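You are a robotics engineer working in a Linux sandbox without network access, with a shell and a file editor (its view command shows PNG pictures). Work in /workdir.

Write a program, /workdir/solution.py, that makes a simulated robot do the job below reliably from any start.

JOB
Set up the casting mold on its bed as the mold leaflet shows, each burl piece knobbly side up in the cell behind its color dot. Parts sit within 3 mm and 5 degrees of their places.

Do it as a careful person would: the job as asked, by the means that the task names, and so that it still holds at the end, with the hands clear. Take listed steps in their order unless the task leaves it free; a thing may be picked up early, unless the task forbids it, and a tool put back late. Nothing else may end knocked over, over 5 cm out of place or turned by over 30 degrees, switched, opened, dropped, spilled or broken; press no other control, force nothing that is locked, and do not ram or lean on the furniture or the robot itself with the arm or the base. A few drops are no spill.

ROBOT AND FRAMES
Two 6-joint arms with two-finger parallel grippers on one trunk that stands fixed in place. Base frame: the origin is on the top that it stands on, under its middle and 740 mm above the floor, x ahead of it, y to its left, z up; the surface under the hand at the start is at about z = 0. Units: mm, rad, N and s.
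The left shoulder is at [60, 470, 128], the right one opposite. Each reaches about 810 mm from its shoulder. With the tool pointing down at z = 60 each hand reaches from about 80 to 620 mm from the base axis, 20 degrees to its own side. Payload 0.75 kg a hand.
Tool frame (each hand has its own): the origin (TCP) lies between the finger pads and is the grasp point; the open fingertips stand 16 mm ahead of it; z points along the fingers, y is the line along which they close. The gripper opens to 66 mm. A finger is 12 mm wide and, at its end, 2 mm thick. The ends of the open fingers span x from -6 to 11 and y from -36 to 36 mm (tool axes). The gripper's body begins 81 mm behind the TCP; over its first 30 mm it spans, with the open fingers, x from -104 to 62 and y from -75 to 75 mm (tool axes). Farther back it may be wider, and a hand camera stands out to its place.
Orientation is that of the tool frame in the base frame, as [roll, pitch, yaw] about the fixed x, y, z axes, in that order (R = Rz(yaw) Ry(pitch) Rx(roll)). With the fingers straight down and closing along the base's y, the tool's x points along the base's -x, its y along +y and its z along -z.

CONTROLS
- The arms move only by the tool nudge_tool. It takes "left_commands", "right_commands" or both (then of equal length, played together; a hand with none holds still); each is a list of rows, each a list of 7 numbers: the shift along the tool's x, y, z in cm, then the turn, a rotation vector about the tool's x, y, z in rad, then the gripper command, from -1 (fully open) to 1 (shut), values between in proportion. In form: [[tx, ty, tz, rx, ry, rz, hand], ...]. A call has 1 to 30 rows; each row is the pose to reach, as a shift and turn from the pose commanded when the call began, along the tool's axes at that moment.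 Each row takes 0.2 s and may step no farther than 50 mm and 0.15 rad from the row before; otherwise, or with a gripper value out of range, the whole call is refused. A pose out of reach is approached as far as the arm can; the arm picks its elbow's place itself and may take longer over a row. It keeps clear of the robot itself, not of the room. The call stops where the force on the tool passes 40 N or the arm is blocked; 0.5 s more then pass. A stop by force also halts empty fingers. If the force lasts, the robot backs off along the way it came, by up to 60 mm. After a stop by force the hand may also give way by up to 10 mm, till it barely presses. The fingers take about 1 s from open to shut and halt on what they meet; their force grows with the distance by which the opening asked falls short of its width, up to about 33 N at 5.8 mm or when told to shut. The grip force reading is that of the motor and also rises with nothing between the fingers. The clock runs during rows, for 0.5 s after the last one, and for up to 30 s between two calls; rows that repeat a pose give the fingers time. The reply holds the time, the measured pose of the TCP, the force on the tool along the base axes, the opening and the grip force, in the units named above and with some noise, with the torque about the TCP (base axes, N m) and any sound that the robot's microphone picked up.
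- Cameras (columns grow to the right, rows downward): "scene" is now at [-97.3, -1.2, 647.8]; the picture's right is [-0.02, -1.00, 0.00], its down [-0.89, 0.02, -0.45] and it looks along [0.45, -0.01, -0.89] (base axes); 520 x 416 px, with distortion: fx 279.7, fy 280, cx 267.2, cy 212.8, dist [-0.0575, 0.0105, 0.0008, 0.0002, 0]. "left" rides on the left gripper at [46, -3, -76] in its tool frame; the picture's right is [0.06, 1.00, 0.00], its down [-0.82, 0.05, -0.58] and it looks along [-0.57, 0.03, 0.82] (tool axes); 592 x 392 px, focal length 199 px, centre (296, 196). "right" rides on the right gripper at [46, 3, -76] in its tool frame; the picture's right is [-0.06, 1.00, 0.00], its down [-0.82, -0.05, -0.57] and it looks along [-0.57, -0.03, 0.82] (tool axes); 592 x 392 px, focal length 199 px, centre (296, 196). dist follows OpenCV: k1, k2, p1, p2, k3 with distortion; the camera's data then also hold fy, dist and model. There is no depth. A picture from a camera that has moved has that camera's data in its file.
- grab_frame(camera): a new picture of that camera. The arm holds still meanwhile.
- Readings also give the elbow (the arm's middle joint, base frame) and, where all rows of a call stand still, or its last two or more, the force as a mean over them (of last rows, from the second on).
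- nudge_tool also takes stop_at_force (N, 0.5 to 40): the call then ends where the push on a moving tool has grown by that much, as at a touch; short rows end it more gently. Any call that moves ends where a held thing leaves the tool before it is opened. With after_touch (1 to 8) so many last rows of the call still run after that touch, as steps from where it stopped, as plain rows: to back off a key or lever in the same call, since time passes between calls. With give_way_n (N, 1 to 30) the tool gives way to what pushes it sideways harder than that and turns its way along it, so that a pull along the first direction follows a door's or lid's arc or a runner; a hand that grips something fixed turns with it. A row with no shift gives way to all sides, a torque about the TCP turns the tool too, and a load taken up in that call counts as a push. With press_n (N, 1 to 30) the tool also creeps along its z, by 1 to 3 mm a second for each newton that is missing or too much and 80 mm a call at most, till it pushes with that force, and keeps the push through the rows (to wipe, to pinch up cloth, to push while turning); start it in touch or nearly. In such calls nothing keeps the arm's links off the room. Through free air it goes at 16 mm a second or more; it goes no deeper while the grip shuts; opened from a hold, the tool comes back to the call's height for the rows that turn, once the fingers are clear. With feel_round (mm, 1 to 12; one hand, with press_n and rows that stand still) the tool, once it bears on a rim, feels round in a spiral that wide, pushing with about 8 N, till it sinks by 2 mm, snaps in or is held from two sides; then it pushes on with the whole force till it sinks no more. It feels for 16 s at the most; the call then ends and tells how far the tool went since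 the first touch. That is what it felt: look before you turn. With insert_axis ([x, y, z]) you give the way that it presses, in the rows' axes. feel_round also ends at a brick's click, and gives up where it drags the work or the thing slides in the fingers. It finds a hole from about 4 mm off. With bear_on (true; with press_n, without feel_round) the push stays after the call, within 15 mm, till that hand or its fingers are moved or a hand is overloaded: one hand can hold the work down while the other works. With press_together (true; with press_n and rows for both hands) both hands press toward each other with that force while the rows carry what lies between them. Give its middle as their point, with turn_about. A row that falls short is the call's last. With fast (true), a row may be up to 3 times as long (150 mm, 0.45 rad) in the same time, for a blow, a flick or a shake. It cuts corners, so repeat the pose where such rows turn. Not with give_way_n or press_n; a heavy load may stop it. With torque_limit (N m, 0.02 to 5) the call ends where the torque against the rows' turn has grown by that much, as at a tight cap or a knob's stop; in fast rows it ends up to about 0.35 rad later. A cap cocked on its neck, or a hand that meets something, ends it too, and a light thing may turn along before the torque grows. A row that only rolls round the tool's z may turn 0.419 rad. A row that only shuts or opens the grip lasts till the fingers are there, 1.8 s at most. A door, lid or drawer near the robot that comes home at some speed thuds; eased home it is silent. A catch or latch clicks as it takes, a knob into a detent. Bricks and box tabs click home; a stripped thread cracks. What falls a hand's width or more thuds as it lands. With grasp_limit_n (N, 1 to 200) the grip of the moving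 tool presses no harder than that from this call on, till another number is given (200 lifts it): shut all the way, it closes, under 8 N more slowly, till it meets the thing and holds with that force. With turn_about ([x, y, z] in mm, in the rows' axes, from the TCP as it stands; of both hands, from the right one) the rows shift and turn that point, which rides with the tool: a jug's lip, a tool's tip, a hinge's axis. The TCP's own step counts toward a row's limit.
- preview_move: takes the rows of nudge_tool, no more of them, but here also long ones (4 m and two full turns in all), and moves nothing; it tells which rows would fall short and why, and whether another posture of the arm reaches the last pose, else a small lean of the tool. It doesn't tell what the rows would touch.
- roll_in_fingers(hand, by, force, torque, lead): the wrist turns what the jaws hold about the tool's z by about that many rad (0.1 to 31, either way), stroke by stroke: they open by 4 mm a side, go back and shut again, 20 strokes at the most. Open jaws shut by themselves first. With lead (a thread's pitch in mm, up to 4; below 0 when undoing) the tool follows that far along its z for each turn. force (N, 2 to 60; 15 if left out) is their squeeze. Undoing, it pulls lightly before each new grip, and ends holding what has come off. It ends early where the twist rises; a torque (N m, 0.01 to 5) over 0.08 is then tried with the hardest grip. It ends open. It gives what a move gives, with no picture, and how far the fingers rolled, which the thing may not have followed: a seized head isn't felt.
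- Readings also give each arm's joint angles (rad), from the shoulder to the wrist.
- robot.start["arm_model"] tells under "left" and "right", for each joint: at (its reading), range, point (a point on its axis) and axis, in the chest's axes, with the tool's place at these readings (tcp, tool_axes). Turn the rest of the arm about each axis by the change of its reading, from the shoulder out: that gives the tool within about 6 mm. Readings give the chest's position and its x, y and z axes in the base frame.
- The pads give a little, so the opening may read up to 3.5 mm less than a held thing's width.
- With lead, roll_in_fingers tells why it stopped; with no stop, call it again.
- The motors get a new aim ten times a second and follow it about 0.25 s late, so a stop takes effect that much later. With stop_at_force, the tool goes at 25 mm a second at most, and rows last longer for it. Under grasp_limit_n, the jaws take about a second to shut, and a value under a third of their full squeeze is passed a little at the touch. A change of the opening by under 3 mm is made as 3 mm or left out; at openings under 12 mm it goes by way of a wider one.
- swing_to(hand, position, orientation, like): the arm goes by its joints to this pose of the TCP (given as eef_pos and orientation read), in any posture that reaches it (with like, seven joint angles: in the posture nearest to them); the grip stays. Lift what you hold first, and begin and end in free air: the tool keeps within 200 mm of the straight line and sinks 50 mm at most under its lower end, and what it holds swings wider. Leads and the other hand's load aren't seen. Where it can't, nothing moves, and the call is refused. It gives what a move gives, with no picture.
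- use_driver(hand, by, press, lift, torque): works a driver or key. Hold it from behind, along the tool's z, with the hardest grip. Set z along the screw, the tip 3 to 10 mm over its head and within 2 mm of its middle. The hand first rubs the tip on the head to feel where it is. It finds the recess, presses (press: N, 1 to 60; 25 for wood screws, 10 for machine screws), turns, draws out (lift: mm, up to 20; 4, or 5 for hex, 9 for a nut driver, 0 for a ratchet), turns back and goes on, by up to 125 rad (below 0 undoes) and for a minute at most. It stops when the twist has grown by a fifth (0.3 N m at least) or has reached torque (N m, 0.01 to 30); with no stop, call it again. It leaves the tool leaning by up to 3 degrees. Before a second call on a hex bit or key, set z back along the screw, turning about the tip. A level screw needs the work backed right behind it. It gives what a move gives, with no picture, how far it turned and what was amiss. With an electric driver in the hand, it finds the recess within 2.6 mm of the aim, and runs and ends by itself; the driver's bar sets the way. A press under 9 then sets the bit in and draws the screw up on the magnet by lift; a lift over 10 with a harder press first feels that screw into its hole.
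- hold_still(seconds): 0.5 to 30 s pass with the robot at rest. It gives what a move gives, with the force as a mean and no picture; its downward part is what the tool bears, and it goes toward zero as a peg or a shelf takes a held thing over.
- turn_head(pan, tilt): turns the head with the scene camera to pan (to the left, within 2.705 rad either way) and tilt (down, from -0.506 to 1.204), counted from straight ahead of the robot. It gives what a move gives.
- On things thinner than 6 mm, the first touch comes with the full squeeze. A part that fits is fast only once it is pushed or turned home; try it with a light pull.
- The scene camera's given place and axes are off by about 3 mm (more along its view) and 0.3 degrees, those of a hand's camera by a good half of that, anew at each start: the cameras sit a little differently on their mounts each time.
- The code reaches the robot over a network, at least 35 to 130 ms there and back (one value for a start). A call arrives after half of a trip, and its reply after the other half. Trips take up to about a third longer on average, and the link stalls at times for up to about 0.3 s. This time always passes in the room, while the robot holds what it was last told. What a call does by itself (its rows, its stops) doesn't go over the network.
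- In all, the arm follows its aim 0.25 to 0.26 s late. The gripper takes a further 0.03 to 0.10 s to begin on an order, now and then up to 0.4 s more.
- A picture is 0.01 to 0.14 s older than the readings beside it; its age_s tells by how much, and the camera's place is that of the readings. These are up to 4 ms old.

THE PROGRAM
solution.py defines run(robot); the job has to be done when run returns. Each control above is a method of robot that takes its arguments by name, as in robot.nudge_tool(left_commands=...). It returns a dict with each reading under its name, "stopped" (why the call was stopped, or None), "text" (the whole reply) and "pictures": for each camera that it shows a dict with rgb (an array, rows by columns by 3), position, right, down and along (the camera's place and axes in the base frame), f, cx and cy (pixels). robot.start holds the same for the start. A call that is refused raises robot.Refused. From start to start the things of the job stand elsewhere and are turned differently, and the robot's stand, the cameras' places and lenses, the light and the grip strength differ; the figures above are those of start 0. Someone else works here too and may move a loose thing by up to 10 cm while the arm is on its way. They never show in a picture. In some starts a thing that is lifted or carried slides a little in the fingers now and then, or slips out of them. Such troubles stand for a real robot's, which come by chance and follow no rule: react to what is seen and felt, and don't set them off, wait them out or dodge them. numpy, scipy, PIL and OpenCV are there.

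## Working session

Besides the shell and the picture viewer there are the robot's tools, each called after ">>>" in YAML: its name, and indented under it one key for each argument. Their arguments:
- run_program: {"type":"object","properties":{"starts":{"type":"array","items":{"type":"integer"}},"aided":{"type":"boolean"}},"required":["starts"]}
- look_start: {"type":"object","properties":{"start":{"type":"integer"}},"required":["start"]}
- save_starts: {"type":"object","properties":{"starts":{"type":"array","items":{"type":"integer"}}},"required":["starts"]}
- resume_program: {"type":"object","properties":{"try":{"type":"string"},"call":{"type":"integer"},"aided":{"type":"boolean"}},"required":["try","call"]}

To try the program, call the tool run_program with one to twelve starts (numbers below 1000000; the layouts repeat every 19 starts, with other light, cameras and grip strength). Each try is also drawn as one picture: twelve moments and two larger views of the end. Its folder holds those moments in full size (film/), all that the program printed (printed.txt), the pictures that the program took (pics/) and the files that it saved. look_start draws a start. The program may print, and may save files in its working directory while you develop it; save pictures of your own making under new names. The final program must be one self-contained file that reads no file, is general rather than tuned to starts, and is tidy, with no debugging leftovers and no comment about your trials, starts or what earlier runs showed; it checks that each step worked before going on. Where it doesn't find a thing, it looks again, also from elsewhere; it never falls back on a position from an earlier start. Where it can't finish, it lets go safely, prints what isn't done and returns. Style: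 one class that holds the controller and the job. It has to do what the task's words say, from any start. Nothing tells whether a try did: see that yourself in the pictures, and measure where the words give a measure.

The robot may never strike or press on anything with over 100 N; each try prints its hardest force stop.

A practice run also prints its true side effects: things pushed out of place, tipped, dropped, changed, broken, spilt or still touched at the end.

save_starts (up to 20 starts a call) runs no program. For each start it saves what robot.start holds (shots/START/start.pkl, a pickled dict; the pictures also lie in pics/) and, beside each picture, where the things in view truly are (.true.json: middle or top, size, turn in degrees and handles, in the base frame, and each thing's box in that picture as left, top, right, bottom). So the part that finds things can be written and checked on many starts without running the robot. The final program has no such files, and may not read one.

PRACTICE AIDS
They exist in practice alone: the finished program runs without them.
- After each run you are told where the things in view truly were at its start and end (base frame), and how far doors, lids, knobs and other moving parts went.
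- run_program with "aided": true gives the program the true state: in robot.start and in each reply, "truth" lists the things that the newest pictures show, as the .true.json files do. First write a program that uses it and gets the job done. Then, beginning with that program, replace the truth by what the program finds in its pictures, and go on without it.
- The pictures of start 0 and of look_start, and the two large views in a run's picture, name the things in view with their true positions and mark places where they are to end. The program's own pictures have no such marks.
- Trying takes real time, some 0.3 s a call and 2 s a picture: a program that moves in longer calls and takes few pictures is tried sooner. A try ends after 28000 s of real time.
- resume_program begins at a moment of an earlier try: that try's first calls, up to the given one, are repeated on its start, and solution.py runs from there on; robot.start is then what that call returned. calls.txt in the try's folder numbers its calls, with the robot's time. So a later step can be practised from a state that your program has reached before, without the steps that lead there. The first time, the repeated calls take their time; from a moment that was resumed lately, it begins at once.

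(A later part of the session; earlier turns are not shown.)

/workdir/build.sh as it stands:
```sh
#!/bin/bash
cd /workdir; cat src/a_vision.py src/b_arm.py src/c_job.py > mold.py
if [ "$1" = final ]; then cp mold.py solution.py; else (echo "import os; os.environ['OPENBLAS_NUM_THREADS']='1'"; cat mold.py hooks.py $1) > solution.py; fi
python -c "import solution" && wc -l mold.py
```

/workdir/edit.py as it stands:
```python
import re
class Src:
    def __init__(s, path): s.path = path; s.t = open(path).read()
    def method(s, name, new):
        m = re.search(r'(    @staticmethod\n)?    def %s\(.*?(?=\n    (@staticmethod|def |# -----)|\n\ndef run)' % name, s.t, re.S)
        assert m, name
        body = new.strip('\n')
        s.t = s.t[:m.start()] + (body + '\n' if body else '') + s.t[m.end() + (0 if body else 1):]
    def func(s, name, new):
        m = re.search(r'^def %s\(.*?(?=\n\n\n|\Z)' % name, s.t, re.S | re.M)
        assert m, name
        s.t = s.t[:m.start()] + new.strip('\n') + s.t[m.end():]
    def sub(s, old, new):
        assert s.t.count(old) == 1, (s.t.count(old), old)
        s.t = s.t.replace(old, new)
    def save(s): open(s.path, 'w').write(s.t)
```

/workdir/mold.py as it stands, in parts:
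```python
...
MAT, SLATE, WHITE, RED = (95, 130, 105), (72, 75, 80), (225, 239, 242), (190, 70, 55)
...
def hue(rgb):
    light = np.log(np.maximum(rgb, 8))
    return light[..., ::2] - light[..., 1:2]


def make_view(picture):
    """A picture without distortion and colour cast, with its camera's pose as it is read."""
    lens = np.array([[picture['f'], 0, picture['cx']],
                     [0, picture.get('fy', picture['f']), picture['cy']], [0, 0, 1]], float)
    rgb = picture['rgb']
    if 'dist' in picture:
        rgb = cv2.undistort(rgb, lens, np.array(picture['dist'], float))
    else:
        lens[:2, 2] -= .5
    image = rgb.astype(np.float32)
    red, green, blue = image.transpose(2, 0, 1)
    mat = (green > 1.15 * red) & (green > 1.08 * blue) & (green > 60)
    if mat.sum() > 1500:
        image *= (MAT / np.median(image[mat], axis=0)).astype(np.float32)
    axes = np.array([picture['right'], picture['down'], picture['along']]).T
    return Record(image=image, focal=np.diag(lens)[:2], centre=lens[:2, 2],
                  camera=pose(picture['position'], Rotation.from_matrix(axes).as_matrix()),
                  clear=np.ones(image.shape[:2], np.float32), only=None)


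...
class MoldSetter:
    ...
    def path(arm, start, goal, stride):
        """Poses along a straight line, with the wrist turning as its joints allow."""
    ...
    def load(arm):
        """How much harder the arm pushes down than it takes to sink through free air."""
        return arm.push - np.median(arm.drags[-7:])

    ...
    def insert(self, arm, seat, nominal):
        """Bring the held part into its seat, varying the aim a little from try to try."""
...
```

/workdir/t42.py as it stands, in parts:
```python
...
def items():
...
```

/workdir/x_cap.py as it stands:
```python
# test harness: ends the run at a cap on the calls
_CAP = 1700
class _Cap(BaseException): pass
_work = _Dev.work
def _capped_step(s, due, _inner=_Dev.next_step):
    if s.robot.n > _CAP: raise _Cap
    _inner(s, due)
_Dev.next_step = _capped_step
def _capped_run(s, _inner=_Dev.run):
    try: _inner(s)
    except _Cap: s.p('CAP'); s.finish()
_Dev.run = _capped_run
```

```bash
cd /workdir; cp mold.py tmp/old_mold.py; cat > e74.py <<'EOF'
from edit import Src
s=Src('src/a_vision.py')
s.sub('''def make_view(picture):
''','''def mat_colour(image):
    """How the mat looks in a picture. Whatever the cast, it is the least red of the greens."""
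    colours = cv2.resize(image, None, fx=1 / 8, fy=1 / 8, interpolation=cv2.INTER_AREA)
    greens = colours[colours[..., 1] > np.maximum(1.05 * colours[..., 2], 45)]
    redness = hue(greens)[:, 0]
    if np.sum(redness < -.05) < 25:
        return MAT
    least = np.percentile(redness[redness < -.05], 10)
    return np.median(greens[redness < least + .1], axis=0)


def make_view(picture):
''')
s.sub('''    red, green, blue = image.transpose(2, 0, 1)
    mat = (green > 1.15 * red) & (green > 1.08 * blue) & (green > 60)
    if mat.sum() > 1500:
        image *= (MAT / np.median(image[mat], axis=0)).astype(np.float32)
''','''    image *= np.divide(MAT, mat_colour(image), dtype=np.float32)
''')
s.save()
EOF
python e74.py && ./build.sh x_cap.py; cat > t65.py <<'EOF'
"""old against new normalisation on all pictures of run 047; keeps the pictures in tmp/p047_*.pkl"""
import sys,glob,pickle,numpy as np,cv2
sys.path.insert(0,'tmp'); import old_mold as O, mold as N
np.set_printoptions(precision=2,suppress=True,linewidth=200)
for f in sorted(glob.glob('runs/047_start*/log.pkl')):
    start,log=pickle.load(open(f,'rb')); D={}
    for i,(n,kw,r) in enumerate(log):
        if n!='grab_frame': continue
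        p=r['pictures'][kw['camera']]; raw=p['rgb'][100:300,100:400].astype(float).mean((0,1))
        o,w=(M.make_view(p).image[100:300,100:400].mean((0,1)) for M in (O,N))
        D.setdefault(kw['camera'],[]).append([*N.hue(raw*100/o*1.)[:2],*N.hue(raw*100/w),np.log(w[1]/o[1])])
    print(f[9:-8],end=' ')
    for c,d in D.items():
        d=np.array(d); print('|',c[0],'spread old %.2f new %.2f'%(np.ptp(d[:,0]),np.ptp(d[:,2])),'diff %.2f gain %.2f'%(np.abs(d[:,:2]-d[:,2:4]).max(),np.abs(d[:,4]).max()),end=' ')
    print(flush=True)
EOF
python t65.py
```

```text
1921 mold.py
start112 | s spread old 0.00 new 0.00 diff 0.01 gain 0.01 | r spread old 0.08 new 0.08 diff 0.01 gain 0.01 | l spread old 0.05 new 0.05 diff 0.01 gain 0.01 
start113 | s spread old 0.00 new 0.00 diff 0.00 gain 0.00 | r spread old 0.04 new 0.04 diff 0.03 gain 0.05 | l spread old 0.04 new 0.04 diff 0.01 gain 0.03 
start114 | s spread old 0.00 new 0.00 diff 0.01 gain 0.01 | r spread old 0.04 new 0.04 diff 0.02 gain 0.02 | l spread old 0.05 new 0.05 diff 0.01 gain 0.01 
start115 | s spread old 0.00 new 0.00 diff 0.01 gain 0.00 | r spread old 0.05 new 0.05 diff 0.01 gain 0.01 | l spread old 0.05 new 0.05 diff 0.03 gain 0.02 
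start116 | s spread old 0.00 new 0.00 diff 0.00 gain 0.01 | r spread old 0.05 new 0.05 diff 0.01 gain 0.02 | l spread old 0.05 new 0.06 diff 0.03 gain 0.05 
start117 | s spread old 0.01 new 0.00 diff 0.01 gain 0.01 | r spread old 0.03 new 0.03 diff 0.01 gain 0.02 | l spread old 0.05 new 0.05 diff 0.01 gain 0.02 
start118 | s spread old 0.03 new 0.02 diff 0.13 gain 0.08 
start119 | s spread old 0.01 new 0.00 diff 0.01 gain 0.00 | r spread old 0.03 new 0.03 diff 0.01 gain 0.01 | l spread old 0.04 new 0.06 diff 0.02 gain 0.03 
start120 | s spread old 0.00 new 0.00 diff 0.00 gain 0.00 | r spread old 0.05 new 0.05 diff 0.01 gain 0.03 | l spread old 0.03 new 0.03 diff 0.01 gain 0.02 
start121 | s spread old 0.00 new 0.00 diff 0.00 gain 0.00 | r spread old 0.05 new 0.05 diff 0.02 gain 0.03 | l spread old 0.02 new 0.02 diff 0.01 gain 0.02 
start122 | s spread old 0.00 new 0.00 diff 0.01 gain 0.00 | r spread old 0.04 new 0.04 diff 0.02 gain 0.03 | l spread old 0.02 new 0.03 diff 0.01 gain 0.01 
start123 | s spread old 0.00 new 0.00 diff 0.01 gain 0.00 | r spread old 0.05 new 0.05 diff 0.01 gain 0.02 | l spread old 0.04 new 0.04 diff 0.01 gain 0.02 
```

```bash
cd /workdir && ls && cat build.sh && wc -l src/*.py && ls runs | tail -5
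```

```text
__pycache__
ba.py
build.sh
burls.py
crop.py
dev0.py
e1.py
e2.py
e3.py
e4.py
e5.py
e6.py
e60.py
e61.py
e62.py
e63.py
e64.py
e70.py
e71.py
e72.py
e73.py
e74.py
ed1.py
ed2.py
ed3.py
ed4.py
ed5.py
ed6.py
ed7.py
ed8.py
ed9.py
edit.py
fin.py
hooks.py
keep
kin0.py
lint.py
mkstate.py
mold.py
mont.py
pics
plot.py
replay.py
res.sh
rj.py
runs
seg.sh
seg2.sh
shots
side.py
slides.py
solution.py
src
start0
sumry.sh
t1.py
t10.py
t11.py
t12.py
t13.py
t14.py
t15.py
t16.py
t17.py
t18.py
t19.py
t2.py
t20.py
t21.py
t22.py
t23.py
t24.py
t25.py
t26.py
t27.py
t28.py
t29.py
t3.py
t30.py
t31.py
t32.py
t33.py
t34.py
t35.py
t36.py
t37.py
t38.py
t39.py
t4.py
t40.py
t41.py
t42.py
t43.py
t44.py
t45.py
t46.py
t47.py
t48.py
t5.py
t50.py
t51.py
t52.py
t53.py
t54.py
t55.py
t56.py
t57.py
t58.py
t59.py
t6.py
t60.py
t61.py
t62.py
t63.py
t64.py
t65.py
t7.py
t8.py
t9.py
tmp
vis0.py
x_cap.py
x_centre.py
x_drop.py
x_fall.py
x_over.py
x_over2.py
x_rain.py
x_resume.py
x_slip.py
zoom.py
#!/bin/bash
cd /workdir; cat src/a_vision.py src/b_arm.py src/c_job.py > mold.py
if [ "$1" = final ]; then cp mold.py solution.py; else (echo "import os; os.environ['OPENBLAS_NUM_THREADS']='1'"; cat mold.py hooks.py $1) > solution.py; fi
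python -c "import solution" && wc -l mold.py
  547 src/a_vision.py
   92 src/b_arm.py
 1282 src/c_job.py
 1921 total
047_start119
047_start120
047_start121
047_start122
047_start123
```

```bash
cd /workdir && cat src/a_vision.py
```

```text
"""Set up the casting mold: two walls, four dividers, three burl pieces, two yokes.

The scene camera finds the parts roughly. The hand cameras fit box models of the bed and the
parts to the edges in their pictures; each view of the bed also calibrates that arm. A part is
measured in the fingers, steered over its seat, felt into it and checked there by a picture.
Lengths are in mm, angles in rad, and poses are 4 x 4 matrices in the base frame.
"""
from functools import partial
from itertools import permutations, product
from types import SimpleNamespace as Record

import cv2
import numpy as np
from scipy.spatial.distance import cdist
from scipy.spatial.transform import Rotation

PI = np.pi
HANDS = ('left', 'right')


# ------------------------------------------------------------------ poses

def pose(position=(0, 0, 0), rotation=None):
    result = np.eye(4)
    result[:3, 3] = position
    if rotation is not None:
        result[:3, :3] = rotation
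    return result


def shift(x=0, y=0, z=0):
    return pose((x, y, z))


def turn(x=0, y=0, z=0):
    """The pose that turns by this rotation vector."""
    return pose(rotation=cv2.Rodrigues(np.array([x, y, z], float))[0])


def inverse(frame):
    return pose(-frame[:3, :3].T @ frame[:3, 3], frame[:3, :3].T)


def carry(frame, points):
    """Points that are given in a frame, in the axes that the frame is given in."""
    return np.asarray(points) @ frame[:3, :3].T + frame[:3, 3]


def motion(twist, pivot=(0, 0, 0)):
    """The rigid motion that turns by twist[3:] about the pivot and shifts by twist[:3]."""
    return pose(np.add(pivot, twist[:3])) @ turn(*twist[3:]) @ pose(np.negative(pivot))


def offset(frame, origin):
    """The twist about its own origin that takes one pose (origin) to another (frame)."""
    rotation = Rotation.from_matrix(frame[:3, :3] @ origin[:3, :3].T)
    return np.r_[frame[:3, 3] - origin[:3, 3], rotation.as_rotvec()]


def mismatch(frame, other):
    """How far two poses are apart, with a turn counted by what it does 200 mm from its axis."""
    return np.linalg.norm(offset(frame, other) * (1, 1, 1, 200, 200, 200))


def spread(sigmas, frame=None):
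    """The covariance of a twist whose six sigmas are given along a frame's axes."""
    axes = np.eye(6) if frame is None else np.kron(np.eye(2), frame[:3, :3])
    return (axes * np.square(sigmas)) @ axes.T


# ------------------------------------------------------------------ the things of the job

MAT, SLATE, WHITE, RED = (95, 130, 105), (72, 75, 80), (225, 239, 242), (190, 70, 55)
WOOD = (165, 143, 95)
DYES = {'blue': (66, 124, 185), 'orange': (195, 130, 55), 'purple': (130, 88, 170)}
MAT_TOP, HOLDER_FLOOR, HOLDER_TOP, GROOVE_FLOOR, BED_TOP = 1.1, 5, 15, 8.4, 14.1
WALL_Y, SLOT_X, CELL_X, NOTCH_X = 41, (-57, -19, 19, 57), (-38, 0, 38), 73
WALL_HEIGHT, NOTCH_FLOOR, YOKE_LEG = 46, 41, 23


def creases(boxes):
    """The ends of the creases of a union of boxes."""
    grid = [np.unique(boxes[:, axis]) for axis in range(3)]
    cells = np.stack(np.meshgrid(*[(g[1:] + g[:-1]) / 2 for g in grid], indexing='ij'), -1)
    cells = cells[..., None, :]
    solid = np.pad(((cells > boxes[..., 0]) & (cells < boxes[..., 1])).all(-1).any(-1), 1)
    lines = []
    for a, b, c in ((0, 1, 2), (1, 2, 0), (2, 0, 1)):
        bend = np.diff(np.diff(solid.transpose(a, b, c).astype(int), axis=1), axis=2) != 0
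        for j, k in zip(*np.nonzero(bend.any(0))):
            for ends in grid[a][np.flatnonzero(np.diff(bend[:, j, k]))].reshape(-1, 2):
                line = np.zeros((2, 3))
                line[:, a], line[:, b], line[:, c] = ends, grid[b][j], grid[c][k]
                lines.append(line)
    return lines


def ring(x, y, z):
    """The sides of a level polygon with these corners."""
    corners = np.c_[x, y, np.full(len(x), z)]
    return list(zip(corners, np.roll(corners, 1, axis=0)))


def make_shape(kind, colour, boxes, dots=(), lines=(), steps=(2, 2, 2), rough=0):
    """A model made of boxes, long along its x and standing on its z = 0, with dots on top.

    Its creases and the further lines are sampled at a step that depends on their direction.
    Its top may be rough by so many mm.
    """
    boxes = np.array(boxes, float).reshape(-1, 3, 2)
    low, high = boxes[..., 0].min(0), boxes[..., 1].max(0)
    lines = creases(boxes) + list(lines)
    angles = np.linspace(0, 2 * PI, 32, endpoint=False)
    for x, y, radius, _ in dots:
        lines += ring(x + radius * np.cos(angles), y + radius * np.sin(angles), high[2] + .4)
    points, directions = [], []
    for first, last in lines:
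        length = np.linalg.norm(last - first)
        direction = (last - first) / length
        step = steps[np.abs(direction).argmax()]
        count = max(1, int((length - 1) / step))
        places = (np.arange(count) - (count - 1) / 2) * step
        points += [(first + last) / 2 + place * direction for place in places]
        directions += [direction] * count
    corners = np.array([(x, y, z) for x in (low[0], high[0]) for y in (low[1], high[1])
                        for z in (low[2], high[2])])
    points = np.array(points)
    return Record(kind=kind, colour=np.array(colour, float), boxes=boxes, dots=dots,
                  points=points, directions=np.array(directions), corners=corners,
                  slack=rough * (points[:, 2] > high[2] - 3), size=high - low,
                  middle=(low + high) / 2)


def make_bed(dyes):
    """The bed with dots of these dyes, from left to right."""
    lands = ((-75, -WALL_Y - 6.5), (-WALL_Y + 6.5, WALL_Y - 6.5), (WALL_Y + 6.5, 70))
    boxes = [(-110, 110, -75, 70, MAT_TOP, GROOVE_FLOOR)]
    boxes += [(-110, 110, *land, MAT_TOP, BED_TOP) for land in lands]
    boxes += [(*end, -75, 70, MAT_TOP, BED_TOP) for end in ((-110, -85.5), (85.5, 110))]
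    dots = [(x, -62, 8, dye) for x, dye in zip(CELL_X, dyes)]
    return make_shape('bed', SLATE, boxes, dots, steps=(3, 3, 3))


def make_wall():
    """The slots are in the wall's +y face."""
    inner, outer = NOTCH_X - 7.5, NOTCH_X + 7.5
    cuts = [-85, -outer, -inner, *(x + s for x in SLOT_X for s in (-4.5, 4.5)), inner, outer, 85]
    boxes = [(*land, -6, 6, 0, WALL_HEIGHT) for land in np.reshape(cuts, (-1, 2))]
    boxes += [(-inner, inner, -6, 2, 0, WALL_HEIGHT), (-85, -inner, -6, 6, 0, NOTCH_FLOOR),
              (inner, 85, -6, 6, 0, NOTCH_FLOOR)]
    return make_shape('wall', WHITE, boxes)


BED, WALL = make_bed(DYES), make_wall()
DIVIDER = make_shape('divider', WHITE, [(-38.5, 38.5, -4, 4, 0, 39)], steps=(2, .5, 2),
                     lines=ring((-37.5, 37.5, 37.5, -37.5), (-3, -3, 3, 3), 40))  # a bevelled top
YOKE = make_shape('yoke', RED, [(-57, 57, -6.8, 6.8, YOKE_LEG, 40), (-57, -48, -6.8, 6.8, 0, 40),
                                (48, 57, -6.8, 6.8, 0, 40)], steps=(2, 1, 2))
BURLS = {dye: make_shape('burl', colour, [(-29, 29, -12.5, 12.5, 0, 31)], rough=1)
         for dye, colour in DYES.items()}

UPRIGHT, LYING, ON_END = turn(), turn(x=PI / 2), turn(y=PI / 2)
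RESTS = (UPRIGHT, LYING, inverse(LYING), ON_END, inverse(ON_END), LYING @ LYING)


def about_middle(shape, rotation):
    """A rotation of a shape about its middle, as a pose in the shape's frame."""
    return pose(shape.middle) @ rotation @ pose(-shape.middle)


def middle_of(body):
    return carry(body.pose, body.shape.middle)


def top_of(shape, frame):
    return carry(frame, shape.corners)[:, 2].max()


def extent(shape, rest):
    """The length, width and height of a shape that is turned from upright by one of the RESTS."""
    return np.abs(rest[:3, :3]) @ shape.size


def resting(shape, rest):
    """The pose of the shape that rests like this on the plane z = 0."""
    return shift(z=extent(shape, rest)[2] / 2) @ rest @ pose(-shape.middle)


def rest_of(frame):
    """Which of the RESTS a pose is nearest to."""
    return max(RESTS, key=lambda rest: rest[2, :3] @ frame[2, :3])


def tilt_of(frame):
    return np.arccos(min(rest_of(frame)[2, :3] @ frame[2, :3], 1))


def stands(frame):
    return rest_of(frame) is UPRIGHT and tilt_of(frame) < .12


# ------------------------------------------------------------------ pictures

def hue(rgb):
    light = np.log(np.maximum(rgb, 8))
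    return light[..., ::2] - light[..., 1:2]


def mat_colour(image):
    """How the mat looks in a picture. Whatever the cast, it is the least red of the greens."""
    colours = cv2.resize(image, None, fx=1 / 8, fy=1 / 8, interpolation=cv2.INTER_AREA)
    greens = colours[colours[..., 1] > np.maximum(1.05 * colours[..., 2], 45)]
    redness = hue(greens)[:, 0]
    if np.sum(redness < -.05) < 25:
        return MAT
    least = np.percentile(redness[redness < -.05], 10)
    return np.median(greens[redness < least + .1], axis=0)


def make_view(picture):
    """A picture without distortion and colour cast, with its camera's pose as it is read."""
    lens = np.array([[picture['f'], 0, picture['cx']],
                     [0, picture.get('fy', picture['f']), picture['cy']], [0, 0, 1]], float)
    rgb = picture['rgb']
    if 'dist' in picture:
        rgb = cv2.undistort(rgb, lens, np.array(picture['dist'], float))
    else:
        lens[:2, 2] -= .5
    image = rgb.astype(np.float32)
    image *= np.divide(MAT, mat_colour(image), dtype=np.float32)
    axes = np.array([picture['right'], picture['down'], picture['along']]).T
    return Record(image=image, focal=np.diag(lens)[:2], centre=lens[:2, 2],
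                  camera=pose(picture['position'], Rotation.from_matrix(axes).as_matrix()),
                  clear=np.ones(image.shape[:2], np.float32), only=None)


def mask_fingers(view, gap):
    """Mark the part of a hand camera's picture that the fingers cover."""
    shut = np.array([(0, 152), (-85, 189), (-132, 184), (-180, 215), (-195, 310), (-330, 395),
                     (-42, 395), (-31, 370), (-2, 190)])
    wide = np.array([(-69, 148), (-235, 184), (-297, 177), (-380, 200), (-400, 310), (-500, 395),
                     (-183, 395), (-135, 340), (-67, 170)])
    outline = shut + (wide - shut) * gap / 66
    cover = np.zeros(view.clear.shape, np.uint8)
    for side in (1, -1):
        cv2.fillPoly(cover, [np.int32(outline * (side, 1) + (view.centre[0], 0))], 1)
    dark = cv2.GaussianBlur(view.image.max(2), (0, 0), 1) < 80
    cover = cv2.erode(cover, np.ones((17, 17))) | (cv2.dilate(cover, np.ones((27, 27))) & dark)
    view.clear = 1 - cv2.dilate(cover, np.ones((3, 3))).astype(np.float32)


def project(view, points):
    """Pixels and depths of points."""
    local = carry(inverse(view.camera), points)
    depth = np.maximum(local[..., 2:], 1e-3)
    return local[..., :2] / depth * view.focal + view.centre, depth[..., 0]


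def rays(view, pixels):
    local = np.c_[(pixels - view.centre) / view.focal, np.ones(len(pixels))]
    return local @ view.camera[:3, :3].T


def at_height(view, pixels, height):
    """The points at a height that these pixels look at."""
    ray, eye = rays(view, pixels), view.camera[:3, 3]
    return eye + ray * ((height - eye[2]) / np.minimum(ray[:, 2], -1e-3))[:, None]


def sample(image, pixels, how=cv2.INTER_LINEAR):
    """The image's values at a 2D array of pixels; zero outside of it."""
    return cv2.remap(image, pixels.astype(np.float32), None, how)


def trace(view, pixels, bodies):
    """Depth and expected colour at these pixels."""
    ray = rays(view, pixels)
    depth, colour = np.full(len(ray), 1e6), np.tile(np.array(MAT, float), (len(ray), 1))
    for body in bodies:
        outline, ahead = project(view, carry(body.pose, body.shape.corners))
        near = np.arange(len(ray))
        if ahead.min() > 1:
            near = near[((pixels >= outline.min(0)) & (pixels <= outline.max(0))).all(1)]
        eye = carry(inverse(body.pose), view.camera[:3, 3])
        local = ray[near] @ body.pose[:3, :3] + 1e-9
        low, high = ((body.shape.boxes[..., k] - eye).T[:, :, None] / local.T[:, None]
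                     for k in (0, 1))
        entry = np.minimum(low, high)
        inside = entry.max(0)
        inside[(inside > np.maximum(low, high).min(0)) | (inside < 0)] = 2e6
        hit = np.flatnonzero(inside.min(0) < depth[near])
        box = inside[:, hit].argmin(0)
        depth[near[hit]] = inside[box, hit]
        upward = np.abs(body.pose[2, entry[:, box, hit].argmax(0)])
        colour[near[hit]] = body.shape.colour * (.55 + .45 * upward[:, None])
        spot = eye + local[hit] * inside[box, hit, None]
        for x, y, radius, dye in body.shape.dots:
            colour[near[hit[np.hypot(spot[:, 0] - x, spot[:, 1] - y) < radius]]] = DYES[dye]
        if view.only:
            colour[near[hit]] = body.shape.colour if body.shape is view.only else MAT
    return depth, colour


def visible_edges(view, targets, bodies, blind=False):
    """The targets' crease points that should show as a clean step of colour.

    Blind, all points in sight are given, and no step is foretold for them.
    """
    points = np.vstack([carry(t.pose, t.shape.points) for t in targets])
    points[:, 2] = np.maximum(points[:, 2], MAT_TOP)
    along = np.vstack([t.shape.directions @ t.pose[:3, :3].T for t in targets])
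    pixels, depth = project(view, points)
    blur = np.hypot(1, np.hstack([t.shape.slack for t in targets]) * view.focal[0] / depth)
    tangent = project(view, points + .1 * along)[0] - pixels
    length = np.linalg.norm(tangent, axis=1)
    inside = (pixels > 3).all(1) & (pixels < np.array(view.clear.shape[::-1]) - 4).all(1)
    keep = np.flatnonzero(inside & (depth > 15) & (length * depth > .02 * view.focal[0]))
    keep = keep[trace(view, pixels[keep], bodies)[0] > depth[keep] - 1.5]
    normals = tangent[keep, ::-1] * (1, -1) / length[keep, None]
    if blind:
        return Record(points=points[keep], pixels=pixels[keep], normals=normals, blur=blur[keep],
                      contrast=None)
    across = pixels[keep] + np.array([-2.2, -.3, .3, 2.2])[:, None, None] * normals
    colours = trace(view, across.reshape(-1, 2), bodies)[1].reshape(4, -1, 3)
    steps = np.diff(colours, axis=0)
    size = np.linalg.norm(steps, axis=2)
    column, row = across.round().astype(int).transpose(2, 0, 1)
    good = (size[1] > 20) & (size[0] < 10) & (size[2] < 10) & view.clear[row, column].all(0)
    keep = keep[good]
    return Record(points=points[keep], pixels=pixels[keep], normals=normals[good], blur=blur[keep],
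                  contrast=steps[1, good],
                  tint=np.linalg.norm(hue(colours[2, good]) - hue(colours[1, good]), axis=1))


def edge_finder(view, edges, reach):
    """A function from shifts along the edges' normals to the way left to the nearest real edge.

    Both are counted in units of the edges' blur.
    """
    ticks = np.arange(-2 * reach - 3, 2 * reach + 4) / 2
    line = edges.pixels[:, None] + ticks[:, None] * edges.normals[:, None]
    side = edges.normals[:, None, ::-1] * (1, -1)
    profile = sum(sample(view.image, line + k * side, cv2.INTER_CUBIC) for k in (-1, 0, 1)) / 3
    if edges.contrast is None:
        step = np.linalg.norm(profile[:, 3:-1] - profile[:, 1:-3], axis=2)
        real = step[:, 1:-1] > 12
    else:
        change = profile[:, 4:] - profile[:, :-4]
        expected = np.linalg.norm(edges.contrast, axis=1)[:, None]
        step = np.einsum('nsc,nc->ns', change, edges.contrast / expected)
        clear, hues = sample(view.clear, line) > .5, hue(profile)
        tint = np.linalg.norm(hues[:, 6:] - hues[:, :-6], axis=2)
        real = ((step > np.maximum(.2 * expected, .6 * np.linalg.norm(change, axis=2)))[:, 1:-1]
                & (tint >= .22 * edges.tint[:, None]) & clear[:, 5:-1] & clear[:, 1:-5])
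    before, here, after = step[:, :-2], step[:, 1:-1], step[:, 2:]
    peak = real & (here >= before) & (here > after)
    ticks = ticks[3:-3]
    place = ticks + .25 * (before - after) / np.minimum(before - 2 * here + after, -1e-6)
    left = np.maximum.accumulate(np.where(peak, place, -1e3), axis=1)
    right = np.minimum.accumulate(np.where(peak, place, 1e3)[:, ::-1], axis=1)[:, ::-1]
    nearest = np.where(ticks - left < right - ticks, left, right)
    rows = np.arange(len(nearest))

    def way_left(shifts):
        columns = np.clip(2 * (shifts * edges.blur + reach) + .5, 0, 4 * reach).astype(int)
        return nearest[rows, columns] / edges.blur - shifts
    return way_left


def align(view, targets, bodies, pivot, prior, noise=.7, blind=False):
    """The twist about the pivot that lays the targets' edges on those of the picture.

    prior is the covariance of that twist. The result holds the twist, its covariance, how many
    edge points were expected and matched, and the same for the patches of the picture that they
    lie in (extent and cover).
    """
    stiffness = np.linalg.inv(prior)
    twist, moved = np.zeros(6), Record(**vars(view))
    for limit in (45, 6, 3):
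        moved.camera = inverse(motion(twist, pivot)) @ view.camera
        edges = visible_edges(moved, targets, bodies, blind)
        if len(edges.pixels) < 10:
            return Record(twist=np.zeros(6), spread=prior, matched=0, expected=0, share=0,
                          cover=0, extent=0)
        local = carry(inverse(moved.camera), edges.points)
        pull = edges.normals * view.focal / local[:, 2:]
        pull = np.c_[pull, -(pull * local[:, :2]).sum(1) / local[:, 2]] @ moved.camera[:3, :3].T
        jacobian = np.c_[pull, np.cross(edges.points - pivot, pull)]
        sigma = np.sqrt(np.einsum('ni,ij,nj->n', jacobian, prior, jacobian))
        reach = int(np.clip(3.5 * np.percentile(sigma, 80) + 2, 3, limit))
        way_left = edge_finder(moved, edges, reach + int(2 * edges.blur.max() - 2))
        jacobian /= edges.blur[:, None]
        steps = np.zeros((1, 6))
        if reach > 6:
            draws = np.random.default_rng(0).multivariate_normal(twist, 2 * prior, 60 * reach)
            votes = np.exp(-np.square(way_left(draws @ jacobian.T) / (1 + reach / 8))).sum(1)
            steps = np.vstack([steps, draws[np.argsort(-votes)[:12]]])
        for width in np.geomspace(1 + reach / 5, .8, 7):
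            miss = way_left(steps @ jacobian.T)
            weighted = jacobian.T / (noise * (1 + np.square(miss / width)))[:, None] ** 2
            hessian = weighted @ jacobian + stiffness
            force = weighted @ miss[..., None] - stiffness @ (twist + steps)[..., None]
            steps = steps + np.linalg.solve(hessian, force)[..., 0]
        hits = np.exp(-np.square(way_left(steps @ jacobian.T) / 1.2))
        total = twist + steps
        best = np.argmax(hits.sum(1) - .5 * np.einsum('ni,ij,nj->n', total, stiffness, total))
        twist, hits = total[best], hits[best]
    patches = edges.pixels // 4 @ (1, 1000)
    _, patch, crowd = np.unique(patches, return_inverse=True, return_counts=True)
    return Record(twist=twist, spread=np.linalg.inv(hessian[best]), matched=hits.sum(),
                  expected=len(hits), share=hits.mean(), cover=hits @ (1 / crowd[patch]),
                  extent=len(crowd))


def hue_map(view, colour):
    """For each pixel, how much it has this colour's hue."""
    stray = np.linalg.norm(hue(view.image) - hue(colour), axis=2)
    return np.float32(np.exp(-(stray / (.55 * np.linalg.norm(hue(MAT) - hue(colour)))) ** 4))


def paint_map(view, colour):
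    """For each pixel, how much it looks like a lit top face of this colour on the mat."""
    axis = np.subtract(colour, MAT)
    share = (view.image - np.float32(MAT)) @ axis / (axis @ axis)
    return np.float32(np.clip(np.minimum(share, 2.4 - share), 0, 1) * hue_map(view, colour))


def stencil(view, shape):
    """The view with this shape's hue painted flat, and all else as bare mat."""
    cover = cv2.GaussianBlur(cv2.medianBlur(hue_map(view, shape.colour), 3), (0, 0), .6)
    image = np.float32(MAT + cover[..., None] * (shape.colour - MAT))
    return Record(**{**vars(view), 'image': image, 'only': shape})


def silhouette(view, body):
    """A mask of the body's bounding box in the picture."""
    mask = np.zeros(view.clear.shape, np.uint8)
    pixels = project(view, carry(body.pose, body.shape.corners))[0].clip(-5e3, 5e3)
    return cv2.fillConvexPoly(mask, cv2.convexHull(np.int32(pixels.round())), 1)


def hue_share(view, body, bodies):
    """How much of what should be seen of a body has the body's hue."""
    pixels = np.argwhere(silhouette(view, body) * view.clear > .5)[::5, ::-1]
    others = [other for other in bodies if other is not body]
    column, row = pixels[trace(view, pixels, [body])[0] < trace(view, pixels, others)[0]].T
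    return hue_map(view, body.shape.colour)[row, column].sum() / (len(row) + 5)


def is_reversed(view, burl, bodies):
    """Whether a burl piece's outline is wavy at what is taken for its foot, and not at its top."""
    def bend(values):
        return np.abs(values[:-4] - 2 * values[2:-2] + values[4:])
    view = stencil(view, burl.shape)
    edges = visible_edges(view, [burl], bodies)
    edges.blur[:] = 1
    waves = bend(edge_finder(view, edges, 6)(np.zeros((1, len(edges.blur))))[0])
    in_line = (bend(edges.points).sum(1) < .01) & (waves < 8)
    heights = carry(inverse(burl.pose), edges.points[2:-2])[:, 2]
    foot, top = (waves[in_line & (np.abs(heights - end) < 1.2)] for end in (0, burl.shape.size[2]))
    return min(len(foot), len(top)) > 10 and top.mean() < .38 and foot.mean() > .45


def top_pattern(shape, rest):
    """42 points along the top of a resting shape, then 48 points just round it."""
    ends = carry(resting(shape, rest), shape.boxes.transpose(0, 2, 1))
    low, high = ends.min(1), ends.max(1)
    spots = np.random.default_rng(0).uniform(low.min(0) - 9, high.max(0) + 9, (3000, 3))
    outside = np.maximum(low - spots[:, None], spots[:, None] - high)[..., :2].max(2)
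    distance = outside.min(1)
    spots[:, 2] = np.where(outside <= np.maximum(distance, 0)[:, None], high[:, 2], 0).max(1)
    inner = spots[distance < -1][:42]
    return np.vstack([inner[inner[:, 0].argsort()], spots[(distance > 3) & (distance < 8)][:48]])


def search_top(view, paint, seeds, shape, rest, floor_at):
    """The best score, seed and pose of a resting shape whose top is centred on one of the seeds."""
    placed, pattern = resting(shape, rest), top_pattern(shape, rest)
    height = top_of(shape, placed)
    floor = floor_at(at_height(view, seeds, height + BED_TOP))
    feet = at_height(view, seeds, height + floor) - (0, 0, height)
    lopsided = shape is YOKE and rest is LYING
    best = Record(score=-2)
    for yaw in np.arange(0, 2 * PI if lopsided else PI, 5 / shape.size[0]):
        seen = sample(paint, project(view, feet[:, None] + carry(turn(z=yaw), pattern))[0])
        thirds = seen[:, :42].reshape(-1, 3, 14).mean(2)
        scores = (thirds.min(1) + thirds.mean(1)) / 2 - seen[:, 42:].mean(1)
        k = scores.argmax()
        if scores[k] > best.score:
            best = Record(score=scores[k], seed=k, pose=pose(feet[k]) @ turn(z=yaw) @ placed)
    return best


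def seeds_in(view, paint):
    """A sample of the pixels of this paint that look at where the arms work."""
    pixels = np.argwhere(paint > .45)[:, ::-1].astype(float)
    spots = at_height(view, pixels, 30)
    pixels = pixels[(spots[:, 0] > -40) & (spots[:, 0] < 680) & (np.abs(spots[:, 1]) < 530)]
    return np.random.default_rng(0).permutation(pixels)[:1200]


def find_bed(view):
    """The bed in the scene camera's picture, with its pose and the order of its dots, or None."""
    paint = np.minimum(1.7 * paint_map(view, SLATE), 1)
    seeds = seeds_in(view, cv2.blur(paint, (21, 21)) * .7)
    seeds = seeds[at_height(view, seeds, BED_TOP)[:, 0] > 120]
    if not len(seeds):
        return None
    rough = search_top(view, paint, seeds, BED, UPRIGHT, lambda spots: np.full(len(spots), MAT_TOP))
    choices = []
    for yaw in (0, PI):
        bed = Record(shape=BED, pose=rough.pose @ about_middle(BED, turn(z=yaw)))
        fit = align(view, [bed], [bed], bed.pose[:3, 3], spread((6, 6, .01, 1e-4, 1e-4, .05)))
        found = motion(fit.twist, bed.pose[:3, 3]) @ bed.pose
        dots = project(view, carry(found, [(x, y, BED_TOP) for x, y, _, _ in BED.dots]))[0]
        shown = {dye: sample(paint_map(view, DYES[dye]), dots[None])[0] for dye in DYES}
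        for dyes in permutations(DYES):
            agreement = np.mean([shown[dye][k] for k, dye in enumerate(dyes)])
            choices.append((agreement * fit.share, found, dyes))
    score, found, dyes = max(choices, key=lambda choice: choice[0])
    return Record(shape=make_bed(dyes), pose=found) if score > .3 else None


def find_leaflets(view):
    """A mask of the big white sheets, and the foot line of the nearest one as two points."""
    white = np.uint8(paint_map(view, WHITE) > .4)
    _, labels, stats, _ = cv2.connectedComponentsWithStats(white)
    sheets, feet = np.zeros_like(white), []
    for label in 1 + np.flatnonzero(stats[1:, cv2.CC_STAT_AREA] > 1500):
        pixels = np.argwhere(labels == label)[:, ::-1]
        if at_height(view, pixels.astype(float), 0)[:, 0].max() < 750:
            continue
        lowest = np.array([(u, pixels[pixels[:, 0] == u, 1].max() + .5)
                           for u in np.unique(pixels[:, 0])])
        spots = at_height(view, lowest, 0)[:, :2]
        first, second = np.random.default_rng(0).choice(spots, (2, 300))
        normals = (second - first)[:, ::-1] * (1, -1) + 1e-6
        normals /= np.linalg.norm(normals, axis=1)[:, None]
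        normals *= np.sign(normals[:, :1])
        behind = np.einsum('kni,ki->kn', spots - first[:, None], normals)
        best = ((np.abs(behind) < 5).sum(1) * (normals[:, 0] > .5)).argmax()
        ends = spots[np.abs(behind[best]) < 5][[0, -1]]
        pixels = pixels[(at_height(view, pixels, 0)[:, :2] - first[best]) @ normals[best] > -4]
        if len(pixels) and np.linalg.norm(ends[1] - ends[0]) > 1:
            cv2.fillConvexPoly(sheets, cv2.convexHull(np.int32(pixels)), 1)
            feet.append(ends)
    return sheets, feet
```

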